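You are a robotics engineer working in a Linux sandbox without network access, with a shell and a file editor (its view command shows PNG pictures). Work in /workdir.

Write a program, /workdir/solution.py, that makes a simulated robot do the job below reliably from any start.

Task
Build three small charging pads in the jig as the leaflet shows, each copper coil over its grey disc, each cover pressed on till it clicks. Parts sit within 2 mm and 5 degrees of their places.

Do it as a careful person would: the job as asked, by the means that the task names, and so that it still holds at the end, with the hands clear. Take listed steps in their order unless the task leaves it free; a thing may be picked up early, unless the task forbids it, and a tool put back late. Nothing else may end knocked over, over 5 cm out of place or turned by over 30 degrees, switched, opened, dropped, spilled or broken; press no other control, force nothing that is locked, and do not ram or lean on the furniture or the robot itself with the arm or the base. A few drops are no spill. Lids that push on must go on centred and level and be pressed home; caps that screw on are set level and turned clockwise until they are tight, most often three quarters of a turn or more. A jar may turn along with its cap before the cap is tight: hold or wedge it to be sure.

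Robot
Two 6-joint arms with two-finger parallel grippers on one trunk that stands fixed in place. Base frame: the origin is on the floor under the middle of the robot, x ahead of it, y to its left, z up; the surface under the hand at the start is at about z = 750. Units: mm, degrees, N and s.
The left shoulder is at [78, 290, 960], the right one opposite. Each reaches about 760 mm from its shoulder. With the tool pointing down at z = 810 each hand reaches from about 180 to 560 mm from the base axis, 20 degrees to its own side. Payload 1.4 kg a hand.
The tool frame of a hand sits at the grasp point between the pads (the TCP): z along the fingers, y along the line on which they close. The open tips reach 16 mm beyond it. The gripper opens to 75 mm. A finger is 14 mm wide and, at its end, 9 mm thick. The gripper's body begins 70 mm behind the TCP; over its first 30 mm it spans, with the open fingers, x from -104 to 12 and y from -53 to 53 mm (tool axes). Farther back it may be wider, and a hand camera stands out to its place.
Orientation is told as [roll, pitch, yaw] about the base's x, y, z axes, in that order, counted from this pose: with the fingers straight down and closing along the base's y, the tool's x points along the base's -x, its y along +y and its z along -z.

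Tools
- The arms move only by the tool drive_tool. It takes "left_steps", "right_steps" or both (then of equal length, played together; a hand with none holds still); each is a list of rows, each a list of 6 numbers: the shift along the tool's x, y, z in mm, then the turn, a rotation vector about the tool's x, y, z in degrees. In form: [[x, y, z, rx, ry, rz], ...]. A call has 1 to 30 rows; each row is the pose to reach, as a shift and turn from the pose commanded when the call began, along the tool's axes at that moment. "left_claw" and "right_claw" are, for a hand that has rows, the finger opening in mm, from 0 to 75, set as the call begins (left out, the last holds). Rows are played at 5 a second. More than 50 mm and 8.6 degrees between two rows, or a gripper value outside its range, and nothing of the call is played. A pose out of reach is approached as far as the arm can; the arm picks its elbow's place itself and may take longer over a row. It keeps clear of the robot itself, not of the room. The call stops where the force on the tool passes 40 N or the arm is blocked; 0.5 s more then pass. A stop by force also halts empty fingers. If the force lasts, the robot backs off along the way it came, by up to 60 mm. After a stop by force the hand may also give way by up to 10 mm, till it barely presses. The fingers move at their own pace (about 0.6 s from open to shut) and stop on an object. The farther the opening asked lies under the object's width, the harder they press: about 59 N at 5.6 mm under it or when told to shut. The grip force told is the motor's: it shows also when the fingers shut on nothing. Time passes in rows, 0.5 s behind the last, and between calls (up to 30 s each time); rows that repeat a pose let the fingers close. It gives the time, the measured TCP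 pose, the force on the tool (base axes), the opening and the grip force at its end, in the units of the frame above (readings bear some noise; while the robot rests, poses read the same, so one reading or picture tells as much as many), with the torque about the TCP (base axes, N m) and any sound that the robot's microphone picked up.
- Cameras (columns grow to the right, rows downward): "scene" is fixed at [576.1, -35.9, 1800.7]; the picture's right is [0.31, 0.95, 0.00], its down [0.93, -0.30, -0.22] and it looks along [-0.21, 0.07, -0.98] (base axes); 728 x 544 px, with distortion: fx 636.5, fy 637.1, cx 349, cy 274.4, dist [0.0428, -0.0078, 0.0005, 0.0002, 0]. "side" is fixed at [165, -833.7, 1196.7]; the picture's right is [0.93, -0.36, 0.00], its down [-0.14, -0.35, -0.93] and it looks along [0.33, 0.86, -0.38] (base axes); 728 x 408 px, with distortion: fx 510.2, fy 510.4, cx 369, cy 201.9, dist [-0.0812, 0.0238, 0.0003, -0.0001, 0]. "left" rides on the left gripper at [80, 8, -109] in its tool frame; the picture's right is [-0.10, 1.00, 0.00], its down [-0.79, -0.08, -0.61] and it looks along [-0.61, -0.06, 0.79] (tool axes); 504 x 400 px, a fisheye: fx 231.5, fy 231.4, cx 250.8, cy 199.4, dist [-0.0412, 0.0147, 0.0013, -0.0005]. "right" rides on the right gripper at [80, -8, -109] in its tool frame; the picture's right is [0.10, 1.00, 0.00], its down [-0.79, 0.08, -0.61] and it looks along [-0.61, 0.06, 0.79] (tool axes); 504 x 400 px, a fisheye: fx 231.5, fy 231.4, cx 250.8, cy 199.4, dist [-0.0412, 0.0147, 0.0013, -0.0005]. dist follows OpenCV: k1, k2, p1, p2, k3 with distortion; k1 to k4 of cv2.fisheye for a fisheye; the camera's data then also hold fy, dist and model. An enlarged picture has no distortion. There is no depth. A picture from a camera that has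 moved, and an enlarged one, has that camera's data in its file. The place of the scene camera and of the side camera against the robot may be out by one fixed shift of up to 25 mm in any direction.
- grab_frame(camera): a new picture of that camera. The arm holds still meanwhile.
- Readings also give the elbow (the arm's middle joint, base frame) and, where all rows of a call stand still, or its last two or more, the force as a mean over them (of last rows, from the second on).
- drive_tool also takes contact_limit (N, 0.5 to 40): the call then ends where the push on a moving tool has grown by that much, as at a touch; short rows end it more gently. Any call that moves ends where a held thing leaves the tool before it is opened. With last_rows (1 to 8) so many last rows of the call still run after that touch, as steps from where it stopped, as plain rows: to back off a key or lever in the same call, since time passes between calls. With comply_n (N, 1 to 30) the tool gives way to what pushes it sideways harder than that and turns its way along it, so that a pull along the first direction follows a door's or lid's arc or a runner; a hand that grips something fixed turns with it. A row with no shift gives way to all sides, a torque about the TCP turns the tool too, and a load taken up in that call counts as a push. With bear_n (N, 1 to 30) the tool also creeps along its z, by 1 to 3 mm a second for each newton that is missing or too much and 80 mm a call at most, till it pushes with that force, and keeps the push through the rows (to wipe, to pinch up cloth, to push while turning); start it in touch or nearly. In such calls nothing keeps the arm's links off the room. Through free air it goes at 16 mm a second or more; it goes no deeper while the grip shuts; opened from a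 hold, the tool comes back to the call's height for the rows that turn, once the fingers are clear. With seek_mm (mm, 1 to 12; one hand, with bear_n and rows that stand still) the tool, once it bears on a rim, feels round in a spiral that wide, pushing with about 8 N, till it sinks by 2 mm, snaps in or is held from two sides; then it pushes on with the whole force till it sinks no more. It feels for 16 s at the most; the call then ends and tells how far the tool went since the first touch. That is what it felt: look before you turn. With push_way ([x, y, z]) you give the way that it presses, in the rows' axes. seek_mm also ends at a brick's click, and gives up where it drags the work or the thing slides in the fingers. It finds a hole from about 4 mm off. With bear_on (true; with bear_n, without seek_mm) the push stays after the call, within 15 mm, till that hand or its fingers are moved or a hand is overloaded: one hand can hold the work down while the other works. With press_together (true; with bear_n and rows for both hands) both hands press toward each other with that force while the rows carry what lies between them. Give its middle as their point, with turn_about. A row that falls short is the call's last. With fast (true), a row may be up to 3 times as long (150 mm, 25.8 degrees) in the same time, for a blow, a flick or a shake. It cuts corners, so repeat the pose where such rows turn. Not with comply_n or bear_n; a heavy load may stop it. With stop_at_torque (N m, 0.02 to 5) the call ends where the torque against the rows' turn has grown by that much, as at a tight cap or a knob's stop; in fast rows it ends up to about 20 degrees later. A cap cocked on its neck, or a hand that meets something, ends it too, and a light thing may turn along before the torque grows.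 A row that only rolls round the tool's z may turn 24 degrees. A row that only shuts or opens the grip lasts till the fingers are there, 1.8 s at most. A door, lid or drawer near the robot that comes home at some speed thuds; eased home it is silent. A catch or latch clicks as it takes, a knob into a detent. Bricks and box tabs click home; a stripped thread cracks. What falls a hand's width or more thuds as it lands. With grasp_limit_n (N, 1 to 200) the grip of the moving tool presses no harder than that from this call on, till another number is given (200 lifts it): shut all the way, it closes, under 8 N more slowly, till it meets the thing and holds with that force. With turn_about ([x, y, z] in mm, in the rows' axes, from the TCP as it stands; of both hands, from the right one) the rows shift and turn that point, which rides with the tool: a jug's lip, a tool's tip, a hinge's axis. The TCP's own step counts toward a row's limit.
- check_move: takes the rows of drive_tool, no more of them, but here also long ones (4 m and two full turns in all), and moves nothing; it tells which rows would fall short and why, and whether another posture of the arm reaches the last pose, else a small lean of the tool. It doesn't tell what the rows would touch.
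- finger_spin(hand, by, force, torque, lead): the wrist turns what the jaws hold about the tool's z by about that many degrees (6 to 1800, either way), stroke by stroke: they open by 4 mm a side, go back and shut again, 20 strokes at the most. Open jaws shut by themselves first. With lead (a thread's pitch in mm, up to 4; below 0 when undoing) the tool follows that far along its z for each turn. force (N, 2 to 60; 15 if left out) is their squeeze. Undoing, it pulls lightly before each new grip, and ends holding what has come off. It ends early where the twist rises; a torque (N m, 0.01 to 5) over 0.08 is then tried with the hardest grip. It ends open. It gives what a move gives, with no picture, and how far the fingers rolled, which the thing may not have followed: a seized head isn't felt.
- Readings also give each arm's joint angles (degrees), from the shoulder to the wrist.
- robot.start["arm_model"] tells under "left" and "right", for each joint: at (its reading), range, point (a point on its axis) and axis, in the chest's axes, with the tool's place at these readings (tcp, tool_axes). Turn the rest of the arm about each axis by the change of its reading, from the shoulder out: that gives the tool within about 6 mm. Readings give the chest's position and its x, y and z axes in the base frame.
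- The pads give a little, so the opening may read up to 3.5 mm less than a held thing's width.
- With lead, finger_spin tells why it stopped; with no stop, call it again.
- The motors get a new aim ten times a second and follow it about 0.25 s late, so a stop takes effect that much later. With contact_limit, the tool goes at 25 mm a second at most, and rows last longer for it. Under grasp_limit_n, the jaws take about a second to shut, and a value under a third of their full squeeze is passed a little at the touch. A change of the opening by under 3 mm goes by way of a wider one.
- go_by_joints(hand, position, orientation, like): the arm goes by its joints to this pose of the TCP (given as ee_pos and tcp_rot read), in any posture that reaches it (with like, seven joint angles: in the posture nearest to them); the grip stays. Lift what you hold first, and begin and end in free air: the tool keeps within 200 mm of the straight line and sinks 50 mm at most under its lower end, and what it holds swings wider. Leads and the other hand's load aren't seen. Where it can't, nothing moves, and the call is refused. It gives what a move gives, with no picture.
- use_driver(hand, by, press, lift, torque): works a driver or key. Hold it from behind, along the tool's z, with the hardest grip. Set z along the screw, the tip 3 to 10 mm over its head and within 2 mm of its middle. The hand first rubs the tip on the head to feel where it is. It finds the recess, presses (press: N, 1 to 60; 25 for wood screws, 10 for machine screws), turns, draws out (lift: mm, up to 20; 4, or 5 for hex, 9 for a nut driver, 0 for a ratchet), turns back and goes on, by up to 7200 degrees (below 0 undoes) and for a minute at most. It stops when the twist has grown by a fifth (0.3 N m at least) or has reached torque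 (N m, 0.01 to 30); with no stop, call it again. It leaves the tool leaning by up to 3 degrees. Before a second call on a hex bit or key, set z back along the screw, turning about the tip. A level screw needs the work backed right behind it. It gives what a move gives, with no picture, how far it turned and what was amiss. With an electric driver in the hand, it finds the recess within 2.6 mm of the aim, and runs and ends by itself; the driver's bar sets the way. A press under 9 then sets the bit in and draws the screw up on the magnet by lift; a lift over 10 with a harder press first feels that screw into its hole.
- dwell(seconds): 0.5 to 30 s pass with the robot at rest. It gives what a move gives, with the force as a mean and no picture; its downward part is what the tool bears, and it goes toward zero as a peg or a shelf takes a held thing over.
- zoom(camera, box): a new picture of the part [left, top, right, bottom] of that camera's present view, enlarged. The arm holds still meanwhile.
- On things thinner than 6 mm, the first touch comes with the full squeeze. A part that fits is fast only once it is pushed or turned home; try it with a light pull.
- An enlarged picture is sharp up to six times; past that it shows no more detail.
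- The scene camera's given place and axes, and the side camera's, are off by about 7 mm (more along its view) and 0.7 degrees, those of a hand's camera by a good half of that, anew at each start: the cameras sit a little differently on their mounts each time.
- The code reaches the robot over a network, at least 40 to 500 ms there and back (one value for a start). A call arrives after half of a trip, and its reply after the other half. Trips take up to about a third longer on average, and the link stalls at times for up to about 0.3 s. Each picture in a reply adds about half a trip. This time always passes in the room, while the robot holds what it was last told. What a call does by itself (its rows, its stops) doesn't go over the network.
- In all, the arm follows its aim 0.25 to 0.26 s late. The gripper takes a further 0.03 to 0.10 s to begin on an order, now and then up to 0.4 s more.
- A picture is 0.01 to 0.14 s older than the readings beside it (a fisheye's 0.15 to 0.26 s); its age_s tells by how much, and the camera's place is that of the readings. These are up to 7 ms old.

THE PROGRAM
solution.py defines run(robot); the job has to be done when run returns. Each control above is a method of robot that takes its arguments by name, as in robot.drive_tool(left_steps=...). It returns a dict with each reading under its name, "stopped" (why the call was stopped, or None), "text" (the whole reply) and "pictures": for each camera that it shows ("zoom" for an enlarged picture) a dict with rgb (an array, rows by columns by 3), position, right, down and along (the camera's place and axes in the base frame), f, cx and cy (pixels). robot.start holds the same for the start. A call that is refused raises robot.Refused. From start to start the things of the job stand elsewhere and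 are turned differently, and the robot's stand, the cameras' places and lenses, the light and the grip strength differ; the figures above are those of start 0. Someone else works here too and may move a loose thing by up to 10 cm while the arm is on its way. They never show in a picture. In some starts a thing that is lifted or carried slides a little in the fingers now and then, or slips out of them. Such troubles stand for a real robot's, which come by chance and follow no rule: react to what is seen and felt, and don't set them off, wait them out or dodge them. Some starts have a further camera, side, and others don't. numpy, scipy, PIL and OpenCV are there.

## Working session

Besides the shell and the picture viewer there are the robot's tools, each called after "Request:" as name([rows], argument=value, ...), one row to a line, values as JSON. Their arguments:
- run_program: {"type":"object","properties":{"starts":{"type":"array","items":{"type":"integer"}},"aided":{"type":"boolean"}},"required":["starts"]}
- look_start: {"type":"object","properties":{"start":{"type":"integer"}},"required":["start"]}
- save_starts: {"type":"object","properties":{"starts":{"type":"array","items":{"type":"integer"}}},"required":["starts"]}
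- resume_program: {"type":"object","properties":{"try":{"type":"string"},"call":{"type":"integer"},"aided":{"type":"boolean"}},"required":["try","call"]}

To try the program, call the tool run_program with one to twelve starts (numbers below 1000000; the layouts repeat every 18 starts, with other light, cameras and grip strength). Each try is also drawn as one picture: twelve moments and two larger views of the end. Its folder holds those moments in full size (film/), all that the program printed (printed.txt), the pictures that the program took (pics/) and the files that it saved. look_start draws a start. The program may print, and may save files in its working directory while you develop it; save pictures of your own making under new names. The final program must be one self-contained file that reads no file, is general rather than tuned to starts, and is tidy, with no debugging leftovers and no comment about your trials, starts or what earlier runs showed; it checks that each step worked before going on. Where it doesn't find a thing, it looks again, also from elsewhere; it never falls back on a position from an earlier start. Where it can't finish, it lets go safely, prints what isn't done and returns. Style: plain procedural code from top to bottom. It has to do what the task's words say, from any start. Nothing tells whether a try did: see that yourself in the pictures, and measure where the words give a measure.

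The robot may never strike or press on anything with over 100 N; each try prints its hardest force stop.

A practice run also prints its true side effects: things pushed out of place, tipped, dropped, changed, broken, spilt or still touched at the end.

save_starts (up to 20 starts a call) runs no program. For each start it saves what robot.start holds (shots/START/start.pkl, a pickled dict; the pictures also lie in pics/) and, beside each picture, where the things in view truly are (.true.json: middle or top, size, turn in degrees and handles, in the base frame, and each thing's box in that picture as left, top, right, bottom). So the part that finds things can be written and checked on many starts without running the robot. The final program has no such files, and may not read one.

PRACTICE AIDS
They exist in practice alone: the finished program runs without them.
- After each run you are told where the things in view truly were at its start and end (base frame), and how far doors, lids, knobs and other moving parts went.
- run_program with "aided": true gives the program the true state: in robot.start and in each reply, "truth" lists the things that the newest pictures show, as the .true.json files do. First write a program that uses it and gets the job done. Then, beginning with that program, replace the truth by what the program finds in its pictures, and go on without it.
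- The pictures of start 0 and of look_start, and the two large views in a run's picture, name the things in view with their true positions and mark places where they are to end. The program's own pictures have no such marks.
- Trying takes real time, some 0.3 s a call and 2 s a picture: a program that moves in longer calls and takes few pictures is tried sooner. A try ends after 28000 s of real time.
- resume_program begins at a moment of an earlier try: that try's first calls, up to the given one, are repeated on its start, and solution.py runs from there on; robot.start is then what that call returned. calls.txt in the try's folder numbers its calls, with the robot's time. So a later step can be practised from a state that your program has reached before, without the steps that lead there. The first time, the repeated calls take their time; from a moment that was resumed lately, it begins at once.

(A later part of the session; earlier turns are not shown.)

```bash
cd /workdir && ls && cat dev/eng.py
```

```text
a.png
b.png
c.png
dev
m0.png
m1.png
mont.py
pics
runs
shots
solution.py
start0
sum.py
import cv2
import numpy as np
from scipy.spatial import ConvexHull
from scipy.spatial.transform import Rotation as Rot

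UP = np.array([0.0, 0.0, 1.0])
ANY, DARK, LIGHT, REDDER = (0, 0, 0), (-1, -1, -1), (1, 1, 1), (1, 0, 0)

# ---------------------------------------------------------------- poses

def pose(p=(0, 0, 0), R=None):
    T = np.eye(4)
    T[:3, 3] = p
    if R is not None:
        T[:3, :3] = R
    return T


def turn(v):
    """Rotation matrix of a rotation vector in degrees."""
    return Rot.from_rotvec(np.radians(v)).as_matrix()


def flat(x, y, z, yaw):
    return pose((x, y, z), turn((0, 0, yaw)))


def inv(T):
    return pose(-T[:3, :3].T @ T[:3, 3], T[:3, :3].T)


def apply(T, P):
    return np.asarray(P, float) @ T[:3, :3].T + T[:3, 3]


def gap(A, B):
    """Shift (mm) and turn (degrees) from pose A to pose B, in the axes both are given in."""
    w = Rot.from_matrix(B[:3, :3] @ A[:3, :3].T).as_rotvec(degrees=True)
    return np.r_[B[:3, 3] - A[:3, 3], w]


def nudged(T, d):
    return pose(T[:3, 3] + d[:3], turn(d[3:]) @ T[:3, :3])


def yaw_of(T):
    return np.degrees(np.arctan2(T[1, 0], T[0, 0]))

# ---------------------------------------------------------------- shapes

def ring(r, z, x=0.0, y=0.0, n=32):
    a = np.arange(n) * 2 * np.pi / n
    return np.c_[x + r * np.cos(a), y + r * np.sin(a), np.full(n, z)]


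def rounded(hx, hy, r, z, n=3):
    out = []
    for k, (sx, sy) in enumerate(((1, 1), (-1, 1), (-1, -1), (1, -1))):
        a = (k + np.arange(n + 1) / n) * np.pi / 2
        out.append(np.c_[sx * (hx - r) + r * np.cos(a), sy * (hy - r) + r * np.sin(a), np.full(n + 1, z)])
    return np.vstack(out)


def square(x0, x1, y0, y1, z):
    return np.array([[x0, y0, z], [x1, y0, z], [x1, y1, z], [x0, y1, z]], float)


def solid(*rings, weight=1.0, tone=ANY, foot=True):
    """A convex body through stacked rings of equally many corners.

    tone is the colour it is expected to have over its background; foot tells whether its lowest edge shows.
    """
    V = np.array(rings)
    m, n = V.shape[:2]
    side = np.cross(np.roll(V[1:], -1, 1) - V[:-1], V[1:] - np.roll(V[:-1], -1, 1))
    side /= np.linalg.norm(side, axis=2, keepdims=True)
    up = np.tile([0.0, 0, 1], (1, n, 1))
    faces = np.concatenate([-up, side, up])
    edges = [np.concatenate([V, np.roll(V, -1, 1), faces[:-1], faces[1:]], 2)[0 if foot else 1:].reshape(-1, 12),
             np.concatenate([V[:-1], V[1:], side, np.roll(side, 1, 1)], 2).reshape(-1, 12)]
    planes = np.r_[np.c_[side.reshape(-1, 3), (side * V[:-1]).sum(2).ravel()],
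                   [[0, 0, -1, -V[0, 0, 2]], [0, 0, 1, V[-1, 0, 2]]]]
    mid = V.mean((0, 1))
    ball = np.r_[mid, np.linalg.norm(V - mid, axis=2).max()]
    return dict(edges=np.vstack(edges), planes=planes, ball=ball, weight=weight, tone=tone)


def block(x0, x1, y0, y1, z0, z1, **looks):
    return solid(square(x0, x1, y0, y1, z0), square(x0, x1, y0, y1, z1), **looks)


def mark(loop, weight=1.0, tone=ANY):
    """An outline on a top face."""
    out = 0.001 * np.cross(np.roll(loop, -1, 0) - loop, UP)
    edges = np.c_[loop, np.roll(loop, -1, 0), out + UP, out - UP]
    return dict(edges=edges, planes=None, weight=weight, tone=tone)


def model(pieces, step=1.5, counts=None):
    E = np.vstack([p['edges'] for p in pieces])
    W = np.concatenate([np.full(len(p['edges']), p['weight']) for p in pieces])
    tone = np.vstack([np.tile(p['tone'], (len(p['edges']), 1)) for p in pieces])
    D = E[:, 3:6] - E[:, :3]
    L = np.linalg.norm(D, axis=1)
    n = np.maximum(1, np.round(L / step).astype(int)) if counts is None else counts
    k = np.repeat(np.arange(len(E)), n)
    t = np.concatenate([(np.arange(i) + 0.5) / i for i in n])
    return dict(P=E[k, :3] + t[:, None] * D[k], D=(D / L[:, None])[k], N1=E[k, 6:9], N2=E[k, 9:12],
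                W=(W * np.minimum(1, L / step))[k], tone=tone[k], counts=n,
                solids=[p for p in pieces if p['planes'] is not None])


def hidden(m, eye, P):
    """Which points P lie behind the model's solids as seen from eye (all in the model's frame)."""
    V = eye - P
    V /= np.linalg.norm(V, axis=1, keepdims=True)
    out = np.zeros(len(P), bool)
    for s in m['solids']:
        C = s['ball'][:3] - P
        t = (C * V).sum(1)
        near = np.flatnonzero(~out & (t > -s['ball'][3]) & ((C * C).sum(1) - t * t < s['ball'][3] ** 2))
        if len(near):
            n = s['planes'][:, :3]
            room = s['planes'][:, 3] - 0.02 - P[near] @ n.T
            rate = V[near] @ n.T
            t = room / np.where(np.abs(rate) < 1e-9, 1e-9, rate)
            enter = np.where(rate <= -1e-9, t, 0.1).max(1).clip(0.1)
            leave = np.where(rate > -1e-9, t, 1e9).min(1)
            out[near] = enter < leave
    return out

# ---------------------------------------------------------------- pictures

def cam_pose(pic):
    R = Rot.from_matrix(np.array([pic['right'], pic['down'], pic['along']]).T).as_matrix()
    return pose(pic['position'], R)


def pixels(pic, Q):
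    """Pixels of points given in the camera's frame."""
    z = np.maximum(Q[..., 2], 1.0)
    return np.stack([pic['cx'] + pic['f'] * Q[..., 0] / z, pic['cy'] + pic['f'] * Q[..., 1] / z], -1)


def sample(img, U):
    U = np.asarray(U, np.float32)
    return cv2.remap(img, U[..., 0].copy(), U[..., 1].copy(), cv2.INTER_LINEAR, borderMode=cv2.BORDER_REPLICATE)


def slopes(pic):
    if 'slopes' not in pic:
        img = cv2.GaussianBlur(np.sqrt(pic['rgb'].astype(np.float32) + 10) * 20, (0, 0), 0.8)
        pic['slopes'] = cv2.Scharr(img, -1, 1, 0) / 32, cv2.Scharr(img, -1, 0, 1) / 32
    return pic['slopes']


def outline(pic, C, body, others, margin=3):
    """The body's edge points that show from camera pose C: indices, pixels, outward normals, weights, tones."""
    m = body['model']
    B = inv(C) @ body['T']
    eye = inv(B)[:3, 3]
    V = eye - m['P']
    V /= np.linalg.norm(V, axis=1, keepdims=True)
    f1, f2 = (V * m['N1']).sum(1), (V * m['N2']).sum(1)
    crease = (m['N1'] * m['N2']).sum(1) < 0.8
    Q = apply(B, m['P'])
    U = pixels(pic, Q)
    h, w = pic['rgb'].shape[:2]
    keep = ((f1 * f2 < 0) | (crease & (f1 > 0.08) & (f2 > 0.08))) & (Q[:, 2] > 20) & (m['W'] > 0)
    keep &= (U[:, 0] > margin) & (U[:, 0] < w - 1 - margin) & (U[:, 1] > margin) & (U[:, 1] < h - 1 - margin)
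    i = np.flatnonzero(keep)
    for o in others:
        O = inv(o['T'])
        i = i[~hidden(o['model'], apply(O, C[:3, 3]), apply(O @ body['T'], m['P'][i]))]
    T = pixels(pic, Q[i] + 0.1 * m['D'][i] @ B[:3, :3].T) - U[i]
    size = np.linalg.norm(T, axis=1) + 1e-9
    N = np.c_[-T[:, 1], T[:, 0]] / size[:, None]
    rim = (f1 * f2 < 0)[i, None]
    N1, N2 = m['N1'][i], m['N2'][i]
    drop = np.round(N1[:, 2:] - N2[:, 2:])
    out = np.where(rim, N1 + N2, (N2 - N1) * np.where(drop < 0, -1, 1))
    N[((pixels(pic, Q[i] + 0.1 * out @ B[:3, :3].T) - U[i]) * N).sum(1) < 0] *= -1
    tone = np.where(rim, m['tone'][i], np.abs(drop))
    return i, U[i], N, m['W'][i] * np.minimum(1, size * 10 / 3), tone


def edge_peaks(pic, U, N, tone, reach, keep=4):
    """Offsets along the normals N of the strongest picture edges near U, and their strengths (0 to 1)."""
    gx, gy = slopes(pic)
    s = np.arange(-reach, reach + 1, dtype=np.float32)
    T = np.c_[N[:, 1], -N[:, 0]]
    X = U[:, None] + s[None, :, None] * N[:, None]
    ax = sum(sample(gx, X + k * T[:, None]) for k in (-1.5, 0, 1.5)) / 3
    ay = sum(sample(gy, X + k * T[:, None]) for k in (-1.5, 0, 1.5)) / 3
    across = ax * N[:, None, :1] + ay * N[:, None, 1:]
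    g = np.sqrt((across ** 2).mean(2))
    wrong = (across * tone[:, None]).sum(2)[:, 1:-1] > 0
    skew = np.sqrt(((ax * T[:, None, :1] + ay * T[:, None, 1:]) ** 2).mean(2))
    a, b, c = g[:, :-2], g[:, 1:-1], g[:, 2:]
    clear = np.maximum(b - 1.5 * skew[:, 1:-1] - 0.5, 0)
    power = np.where((b > a) & (b >= c) & ~wrong, clear / (clear + 4), 0)
    at = s[1:-1] + 0.5 * (a - c) / np.minimum(a - 2 * b + c, -1e-6) * (power > 0)
    best = np.argsort(-power * np.exp(-0.3 * (s[1:-1] / reach) ** 2), 1)[:, :keep]
    return np.take_along_axis(at, best, 1), np.take_along_axis(power, best, 1)


def fit(pics, C, cam_sigma, bodies, widths=(6, 3, 1.5, 1)):
    """Moves the camera pose C and the bodies till their edges lie on those in the pictures.

    A body is a dict with model, T (its pose), sigma (how far T may be off: mm and degrees in
    world axes, 0 for fixed) and held (True if it rides with the camera). Returns the camera
    pose and sets each body's T, seen (length of edges in view) and match (0 to 1).
    """
    C0, n = C, 6 + 6 * len(bodies)
    sigma = np.concatenate([cam_sigma] + [b['sigma'] for b in bodies]).astype(float)
    free = np.flatnonzero(sigma > 0)
    base = [b['T'] for b in bodies]
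    x = np.zeros(n)
    for width in widths:
        rows = []
        for k, b in enumerate(bodies):
            for pic in pics if b.get('use', True) else ():
                i, U, N, weight, tone = outline(pic, C, b, bodies)
                if len(i) == 0:
                    continue
                at, power = edge_peaks(pic, U, N, tone, int(2.5 * width + 2))
                P = apply(b['T'], b['model']['P'][i])
                Q = apply(inv(C), P)
                G = np.c_[N, -(N * Q[:, :2]).sum(1) / Q[:, 2]] * (pic['f'] / Q[:, 2:]) @ C[:3, :3].T
                J = np.zeros((len(i), n))
                J[:, 6 + 6 * k:12 + 6 * k] = np.c_[G, np.radians(np.cross(P - b['T'][:3, 3], G))]
                if not b.get('held'):
                    J[:, :6] = -np.c_[G, np.radians(np.cross(P - C[:3, 3], G))]
                rows.append((J[:, free], at, power, weight, np.full(len(i), k)))
        if not rows:
            break
        J, at, power, weight, owner = (np.concatenate(r) for r in zip(*rows))
        d = np.zeros(len(free))
        for w in np.geomspace(width, max(0.8, width / 2), 6):
            r = at - (J @ d)[:, None]
            pull = power * np.exp(-0.5 * (r / w) ** 2)
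            trust = weight * pull.sum(1) / (pull.sum(1) + 0.3) / (3 * w * w)
            aim = (pull * at).sum(1) / (pull.sum(1) + 1e-9)
            H = (J.T * trust) @ J + np.diag(sigma[free] ** -2.0)
            d = np.linalg.solve(H, J.T @ (trust * aim) - x[free] / sigma[free] ** 2)
        x[free] += d
        C = nudged(C0, x[:6])
        hit = (power * np.exp(-0.5 * ((at - (J @ d)[:, None]) / 1.2) ** 2)).max(1)
        for k, b in enumerate(bodies):
            b['T'] = nudged(base[k], x[6 + 6 * k:12 + 6 * k])
            if b.get('held'):
                b['T'] = C @ inv(C0) @ b['T']
            b['seen'] = weight[owner == k].sum()
            b['match'] = (weight * hit)[owner == k].sum() / (b['seen'] + 1e-9)
    return C


def edge_maps(pic, cell):
    """Edge strength on a grid of cell pixels: 16 directions in which the picture darkens, then 8 of either sign."""
    if ('maps', cell) not in pic:
        gx, gy = (g @ np.float32([0.7, 0.15, 0.15]) for g in slopes(pic))
        size = np.hypot(gx, gy) + 1e-6
        g = np.maximum(size - 1, 0)
        g /= g + 5
        maps = []
        for a in np.arange(16) * np.pi / 8:
            along = np.maximum(-(gx * np.float32(np.cos(a)) + gy * np.float32(np.sin(a))) / size, 0)
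            maps.append(cv2.dilate(g * along ** 12, np.ones((cell + 1, cell + 1), np.uint8)))
        maps += [np.maximum(maps[k], maps[k + 8]) for k in range(8)]
        pic['maps', cell] = np.array([cv2.GaussianBlur(m, (0, 0), 0.5 * cell)[::cell, ::cell] for m in maps])
    return pic['maps', cell]


def search(pic, C, bodies, degrees, cell=4, count=4):
    """Camera poses near C, best first, from which the bodies' edges fall on the picture's edges."""
    maps = edge_maps(pic, cell)
    reach = int(np.radians(degrees) * pic['f'] * 1.2 / cell) + 1
    pad = reach + 20
    maps = np.pad(maps, ((0, 0), (pad, pad), (pad, pad)), constant_values=maps.mean())
    parts = [(b, outline(pic, C, b, bodies)) for b in bodies if b.get('use', True) and not b.get('held')]
    P = np.vstack([apply(b['T'], b['model']['P'][o[0]]) for b, o in parts])
    if len(P) < 10:
        return [C]
    N = np.vstack([o[2] for b, o in parts])
    W = np.concatenate([o[3] for b, o in parts])
    sign = np.concatenate([o[4][:, 0] for b, o in parts])
    pick = np.unique(np.searchsorted(np.cumsum(W), np.linspace(0, W.sum() * 0.999, 350)))
    bins = np.round(np.arctan2(N[:, 1], N[:, 0]) * 8 / np.pi).astype(int)
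    P, bins = P[pick], np.where(sign == 0, 16 + bins % 8, (bins + 8 * (sign < 0)) % 16)[pick]
    mid = P[np.argsort(np.linalg.norm(P - C[:3, 3], axis=1))[:len(P) * 2 // 3]].mean(0)
    ray = mid - C[:3, 3]
    far = np.linalg.norm(ray)
    found = []
    for roll in np.array([-0.5, 0, 0.5]) * degrees:
        for closer in np.array([-0.008, 0, 0.008]) * degrees:
            K = nudged(C, np.r_[closer * ray, roll * ray / far])
            U = np.round(pixels(pic, apply(inv(K), P)) / cell).astype(int) + pad - reach
            U = np.clip(U, 0, np.array(maps.shape[:0:-1]) - 2 * reach - 1)
            score = sum(maps[k, v:v + 2 * reach + 1, u:u + 2 * reach + 1] for k, (u, v) in zip(bins, U))
            top = (score == cv2.dilate(score, np.ones((3, 3), np.uint8)))
            for v, u in zip(*np.nonzero(top & (score > 0.85 * score.max()))):
                found.append((score[v, u], u - reach, v - reach, K))
    out, taken = [], []
    for _, u, v, K in sorted(found, key=lambda f: -f[0]):
        if len(out) < count and all(abs(u - a) + abs(v - b) > 1 for a, b in taken):
            taken.append((u, v))
            q = apply(inv(K), mid)
            shift = K[:3, :3] @ np.array([u, v, 0]) * cell * q[2] / pic['f']
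            swing = np.cross(mid + shift - K[:3, 3], mid - K[:3, 3]) / np.linalg.norm(q) ** 2
            out.append(nudged(K, np.r_[-0.5 * shift, 0.5 * np.degrees(swing)]))
    return out
```

```bash
cd /workdir && cat dev/base.py dev/kin.py dev/dbg.py dev/rect.py dev/geo.py; cat solution.py | head -80
```

```text
import numpy as np, pickle
from PIL import Image
from scipy.spatial.transform import Rotation as Rot
R0 = np.diag([-1.,1.,-1.])
CMD = {}
LOG = []
def rpy(a): return Rot.from_euler('xyz', a, degrees=True).as_matrix() @ R0
def to_rpy(R): return Rot.from_matrix(R @ R0).as_euler('xyz', degrees=True)
def pose(p, R):
    T = np.eye(4); T[:3,:3] = R; T[:3,3] = p; return T
def rd(r, h): return pose(r[h+'_ee_pos'], rpy(r[h+'_tcp_rot']))
def slim(r): return {k:v for k,v in r.items() if k not in ('pictures','text')}
def jump(robot, h, p, a):
    r = robot.go_by_joints(hand=h, position=list(map(float,p)), orientation=list(map(float,a)))
    CMD[h] = pose(p, rpy(a)); LOG.append(('jump',h,CMD[h].copy(),slim(r))); return r
def path(robot, h, Ts, claw=None, **kw):
    rows=[]
    for T in Ts:
        D = np.linalg.inv(CMD[h]) @ T
        rows.append([float(x) for x in np.r_[D[:3,3], Rot.from_matrix(D[:3,:3]).as_rotvec(degrees=True)]])
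    a = {h+'_steps': rows}
    if claw is not None: a[h+'_claw'] = claw
    r = robot.drive_tool(**a, **kw)
    CMD[h] = Ts[-1].copy(); LOG.append(('path',h,CMD[h].copy(),slim(r)))
    if r['stopped']: print('STOP', r['stopped'])
    return r
def line(A, B, step=30, ang=7):
    w = Rot.from_matrix(A[:3,:3].T @ B[:3,:3]).as_rotvec()
    n = int(max(1, np.ceil(np.linalg.norm(B[:3,3]-A[:3,3])/step), np.ceil(np.degrees(np.linalg.norm(w))/ang)))
    return [pose(A[:3,3]+(B[:3,3]-A[:3,3])*k/n, A[:3,:3] @ Rot.from_rotvec(w*k/n).as_matrix()) for k in range(1,n+1)]
def go(robot, h, p, a, claw=None, step=30, hold=0, **kw):
    B = pose(p, rpy(a))
    return path(robot, h, line(CMD[h], B, step)+[B]*hold, claw, **kw)
def snap(robot, cam, box, name):
    r = robot.zoom(camera=cam, box=[float(b) for b in box]) if box is not None else robot.grab_frame(camera=cam)
    p = list(r['pictures'].values())[0]
    Image.fromarray(p['rgb']).save(name+'.png')
    pickle.dump((p, slim(r), dict(CMD)), open(name+'.pkl','wb'))
    return r
def proj(c, P):
    d = np.asarray(P,float)-c['position']; z = d@c['along']
    return np.array([c['cx']+c['f']*(d@c['right'])/z, c['cy']+c['f']*(d@c['down'])/z])
def boxat(c, P, w):
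    u = proj(c,P); H,W = c['rgb'].shape[:2]; h = w*H/W
    u = np.clip(u,[w/2,h/2],[W-w/2,H-h/2])
    return [u[0]-w/2,u[1]-h/2,u[0]+w/2,u[1]+h/2]
def fish(c, r, h, P):
    T = rd(r,h); T0 = rd(c['_r'],h)
    D = T @ np.linalg.inv(T0)
    pos = D[:3,:3]@c['position']+D[:3,3]
    d = D[:3,:3].T @ (np.asarray(P,float)-pos)
    x,y,z = d@c['right'], d@c['down'], d@c['along']
    rr = np.hypot(x,y); th = np.arctan2(rr,z); k=c['dist']
    td = th*(1+k[0]*th**2+k[1]*th**4+k[2]*th**6+k[3]*th**8)
    return np.array([c['cx']+c['f']*td*x/rr, c['cy']+c['fy']*td*y/rr])
def hbox(robot, r, h, P, w):
    c = dict(robot.start['pictures'][h]); c['_r']=robot.start
    u = np.clip(fish(c,r,h,P),[w/2,w/2],[504-w/2,400-w/2])
    return [u[0]-w/2,u[1]-w/2,u[0]+w/2,u[1]+w/2]
import numpy as np, pickle
from scipy.spatial.transform import Rotation as Rot
from base import *
IDX=[0,1,3,4,5,6]
def mk(start,h):
    m=start['arm_model'][h]
    o=np.array(start['chest position']); C=np.array(start['chest axes']).T
    return dict(at=np.array(m['at'])[IDX],pt=np.array(m['point'])[IDX]@C.T+o,ax=(lambda a:a/np.linalg.norm(a,axis=1)[:,None])(np.array(m['axis'])[IDX]@C.T),
      T=pose(C@np.array(m['tcp'])+o,Rot.from_matrix(C@np.array(m['tool_axes']).T).as_matrix()),rng=np.array(m['range'])[IDX])
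def fk(m,q):
    T=np.eye(4); pts=[];axs=[]
    for i in range(6):
        pts.append(T[:3,:3]@m['pt'][i]+T[:3,3]); axs.append(T[:3,:3]@m['ax'][i])
        R=Rot.from_rotvec(m['ax'][i]*np.radians(q[i]-m['at'][i])).as_matrix()
        T=T@pose(m['pt'][i]-R@m['pt'][i],R)
    T=T@m['T']; axs=np.array(axs)
    J=np.r_[np.cross(axs,T[:3,3]-np.array(pts)).T*np.pi/180,axs.T]
    return T,J
def diff(A,B): return np.r_[B[:3,3]-A[:3,3],Rot.from_matrix(B[:3,:3]@A[:3,:3].T).as_rotvec(degrees=True)]
def ik(m,T,q):
    q=np.array(q,float)
    for _ in range(50):
        A,J=fk(m,q); e=diff(A,T)
        d=np.linalg.solve(J.T@J+1e-4*np.eye(6),J.T@e); q+=d*min(1,15/np.abs(d).max())
        if np.abs(d).max()<1e-4: break
    return q
from eng import *
from rect import loadpic
from PIL import Image
np.set_printoptions(precision=2,suppress=True,linewidth=200)
def draw(pic,C,bodies,s=2,txt=''):
    im=cv2.resize(pic['rgb'],None,fx=s,fy=s,interpolation=cv2.INTER_CUBIC)
    for b in bodies:
        if not b.get('use',True): continue
        i,U,N,_,_=outline(pic,C,b,bodies)
        for u in (U+0.5)*s-0.5: cv2.circle(im,(int(round(u[0]*16)),int(round(u[1]*16))),12,(255,255,0) if b.get('held') else (255,0,0),-1,cv2.LINE_AA,4)
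    if txt: cv2.putText(im,txt,(4,16),0,0.5,(255,255,0),1,cv2.LINE_AA)
    return im
def sheet(ims,out,cols=2):
    w=max(i.shape[1] for i in ims);h=max(i.shape[0] for i in ims)
    W=np.zeros((h*((len(ims)+cols-1)//cols),w*cols,3),np.uint8)
    for k,i in enumerate(ims): W[h*(k//cols):h*(k//cols)+i.shape[0],w*(k%cols):w*(k%cols)+i.shape[1]]=i
    Image.fromarray(W).save(out)
import numpy as np, cv2, pickle, json
from PIL import Image
def loadpic(f):
    if f.endswith('.pkl'): return pickle.load(open(f,'rb'))[0]
    c=json.load(open(f[:-4]+'.json')); c={k:(np.array(v) if isinstance(v,list) else v) for k,v in c.items()}; c['rgb']=np.array(Image.open(f).convert('RGB')); return c
def rect(c,o,yaw,z,w,h,s,grid=10):
    a=np.radians(yaw); ex=np.array([np.cos(a),np.sin(a),0]); ey=np.array([-np.sin(a),np.cos(a),0])
    u,v=np.meshgrid(np.arange(-w*s/2,w*s/2)/s,np.arange(-h*s/2,h*s/2)/s)
    P=np.array([o[0],o[1],z])+u[...,None]*ex-v[...,None]*ey
    d=P-c['position']; zz=d@c['along']
    im=cv2.remap(c['rgb'],(c['cx']+c['f']*(d@c['right'])/zz).astype('f4'),(c['cy']+c['f']*(d@c['down'])/zz).astype('f4'),cv2.INTER_CUBIC)
    for x in range(-int(w/2/grid)*grid,int(w/2)+1,grid):
        for y in range(-int(h/2/grid)*grid,int(h/2)+1,grid):
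            cv2.drawMarker(im,(int(w*s/2+x*s),int(h*s/2-y*s)),(255,0,0),cv2.MARKER_CROSS,9 if x or y else 20)
    return im
from dbg import *
def jig(g):
    out=[block(-g['px0'],g['px1'],-g['py'],g['py'],g['z0'],0)]
    for y in (-100,0,100):
        out.append(block(-g['bx'],g['bx'],y-g['by'],y+g['by'],0,g['bz']))
        def wall(x0,x1,y0,y1,side):
            lo=[x0,x1,y0,y1]; hi=list(lo); hi[side]+=g['cw']*(1 if side in(0,2) else -1)
            return solid(square(*lo,0),square(*lo,g['wz']-g['ch']),square(*hi,g['wz']))
        a,b=g['wy'],g['wy']+g['wt']
        for x0,x1 in ((-g['s1'],-g['s0']),(g['s0'],g['s1'])):
            out+= [wall(x0,x1,y+a,y+b,2),wall(x0,x1,y-b,y-a,3)]
        a,b=g['wx'],g['wx']+g['wt']
        out+=[wall(a,b,y-g['e1'],y+g['e1'],0),wall(-b,-a,y+g['e0'],y+g['e1'],1),wall(-b,-a,y-g['e1'],y-g['e0'],1)]
    return out
JG=dict(px0=55,px1=55,py=153,z0=-6,bx=36,by=21,bz=8,cw=1.5,ch=2,wz=14,wy=28.5,wt=3.8,s0=22,s1=36,wx=39.5,e0=7,e1=22)
if __name__=='__main__':
    import glob,time
    m=model(jig(JG),2); ims=[]
    for f in ['scene_jig','jig_12','jig_14','jig_15','jig_17','jig_24','jig_26','jig_27']:
        p=loadpic(f'../runs/004_start0/{f}.pkl'); t=time.time()
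        b=dict(model=m,T=flat(341,-15,756,0),sigma=np.zeros(6)); res=[]
        for C in search(p,cam_pose(p),[b],8 if 'scene' not in f else 2.5):
            C=fit([p],C,[20,20,20,5,5,5],[b],(8,5,3,2,1)); res.append((b['match'],C))
        mt,C=max(res,key=lambda r:r[0]); print(f,np.array([r[0] for r in res]),gap(cam_pose(p),C),time.time()-t)
        ims.append(draw(p,C,[b],1))
    sheet(ims,'../a.png',3)
import numpy as np, pickle
from PIL import Image
from scipy.spatial.transform import Rotation as Rot
R0 = np.diag([-1.,1.,-1.])
CMD = {}
LOG = []
def rpy(a): return Rot.from_euler('xyz', a, degrees=True).as_matrix() @ R0
def to_rpy(R): return Rot.from_matrix(R @ R0).as_euler('xyz', degrees=True)
def pose(p, R):
    T = np.eye(4); T[:3,:3] = R; T[:3,3] = p; return T
def rd(r, h): return pose(r[h+'_ee_pos'], rpy(r[h+'_tcp_rot']))
def slim(r): return {k:v for k,v in r.items() if k not in ('pictures','text')}
def jump(robot, h, p, a):
    r = robot.go_by_joints(hand=h, position=list(map(float,p)), orientation=list(map(float,a)))
    CMD[h] = pose(p, rpy(a)); LOG.append(('jump',h,CMD[h].copy(),slim(r))); return r
def path(robot, h, Ts, claw=None, **kw):
    rows=[]
    for T in Ts:
        D = np.linalg.inv(CMD[h]) @ T
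        rows.append([float(x) for x in np.r_[D[:3,3], Rot.from_matrix(D[:3,:3]).as_rotvec(degrees=True)]])
    a = {h+'_steps': rows}
    if claw is not None: a[h+'_claw'] = claw
    r = robot.drive_tool(**a, **kw)
    CMD[h] = Ts[-1].copy(); LOG.append(('path',h,CMD[h].copy(),slim(r)))
    if r['stopped']: print('STOP', r['stopped'])
    return r
def line(A, B, step=30, ang=7):
    w = Rot.from_matrix(A[:3,:3].T @ B[:3,:3]).as_rotvec()
    n = int(max(1, np.ceil(np.linalg.norm(B[:3,3]-A[:3,3])/step), np.ceil(np.degrees(np.linalg.norm(w))/ang)))
    return [pose(A[:3,3]+(B[:3,3]-A[:3,3])*k/n, A[:3,:3] @ Rot.from_rotvec(w*k/n).as_matrix()) for k in range(1,n+1)]
def go(robot, h, p, a, claw=None, step=30, hold=0, **kw):
    B = pose(p, rpy(a))
    return path(robot, h, line(CMD[h], B, step)+[B]*hold, claw, **kw)
def snap(robot, cam, box, name):
    r = robot.zoom(camera=cam, box=[float(b) for b in box]) if box is not None else robot.grab_frame(camera=cam)
    p = list(r['pictures'].values())[0]
    Image.fromarray(p['rgb']).save(name+'.png')
    pickle.dump((p, slim(r), dict(CMD)), open(name+'.pkl','wb'))
    return r
def proj(c, P):
    d = np.asarray(P,float)-c['position']; z = d@c['along']
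    return np.array([c['cx']+c['f']*(d@c['right'])/z, c['cy']+c['f']*(d@c['down'])/z])
def boxat(c, P, w):
    u = proj(c,P); H,W = c['rgb'].shape[:2]; h = w*H/W
    u = np.clip(u,[w/2,h/2],[W-w/2,H-h/2])
    return [u[0]-w/2,u[1]-h/2,u[0]+w/2,u[1]+h/2]
def fish(c, r, h, P):
    T = rd(r,h); T0 = rd(c['_r'],h)
    D = T @ np.linalg.inv(T0)
    pos = D[:3,:3]@c['position']+D[:3,3]
    d = D[:3,:3].T @ (np.asarray(P,float)-pos)
    x,y,z = d@c['right'], d@c['down'], d@c['along']
    rr = np.hypot(x,y); th = np.arctan2(rr,z); k=c['dist']
    td = th*(1+k[0]*th**2+k[1]*th**4+k[2]*th**6+k[3]*th**8)
    return np.array([c['cx']+c['f']*td*x/rr, c['cy']+c['fy']*td*y/rr])
def hbox(robot, r, h, P, w):
    c = dict(robot.start['pictures'][h]); c['_r']=robot.start
    u = np.clip(fish(c,r,h,P),[w/2,w/2],[504-w/2,400-w/2])
    return [u[0]-w/2,u[1]-w/2,u[0]+w/2,u[1]+w/2]
import numpy as np, pickle
from scipy.spatial.transform import Rotation as Rot
IDX=[0,1,3,4,5,6]
def mk(start,h):
    m=start['arm_model'][h]
    o=np.array(start['chest position']); C=np.array(start['chest axes']).T
    return dict(at=np.array(m['at'])[IDX],pt=np.array(m['point'])[IDX]@C.T+o,ax=(lambda a:a/np.linalg.norm(a,axis=1)[:,None])(np.array(m['axis'])[IDX]@C.T),
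      T=pose(C@np.array(m['tcp'])+o,Rot.from_matrix(C@np.array(m['tool_axes']).T).as_matrix()),rng=np.array(m['range'])[IDX])
def fk(m,q):
    T=np.eye(4); pts=[];axs=[]
    for i in range(6):
        pts.append(T[:3,:3]@m['pt'][i]+T[:3,3]); axs.append(T[:3,:3]@m['ax'][i])
        R=Rot.from_rotvec(m['ax'][i]*np.radians(q[i]-m['at'][i])).as_matrix()
        T=T@pose(m['pt'][i]-R@m['pt'][i],R)
    T=T@m['T']; axs=np.array(axs)
    J=np.r_[np.cross(axs,T[:3,3]-np.array(pts)).T*np.pi/180,axs.T]
    return T,J
def diff(A,B): return np.r_[B[:3,3]-A[:3,3],Rot.from_matrix(B[:3,:3]@A[:3,:3].T).as_rotvec(degrees=True)]
def ik(m,T,q):
    q=np.array(q,float)
    for _ in range(50):
```

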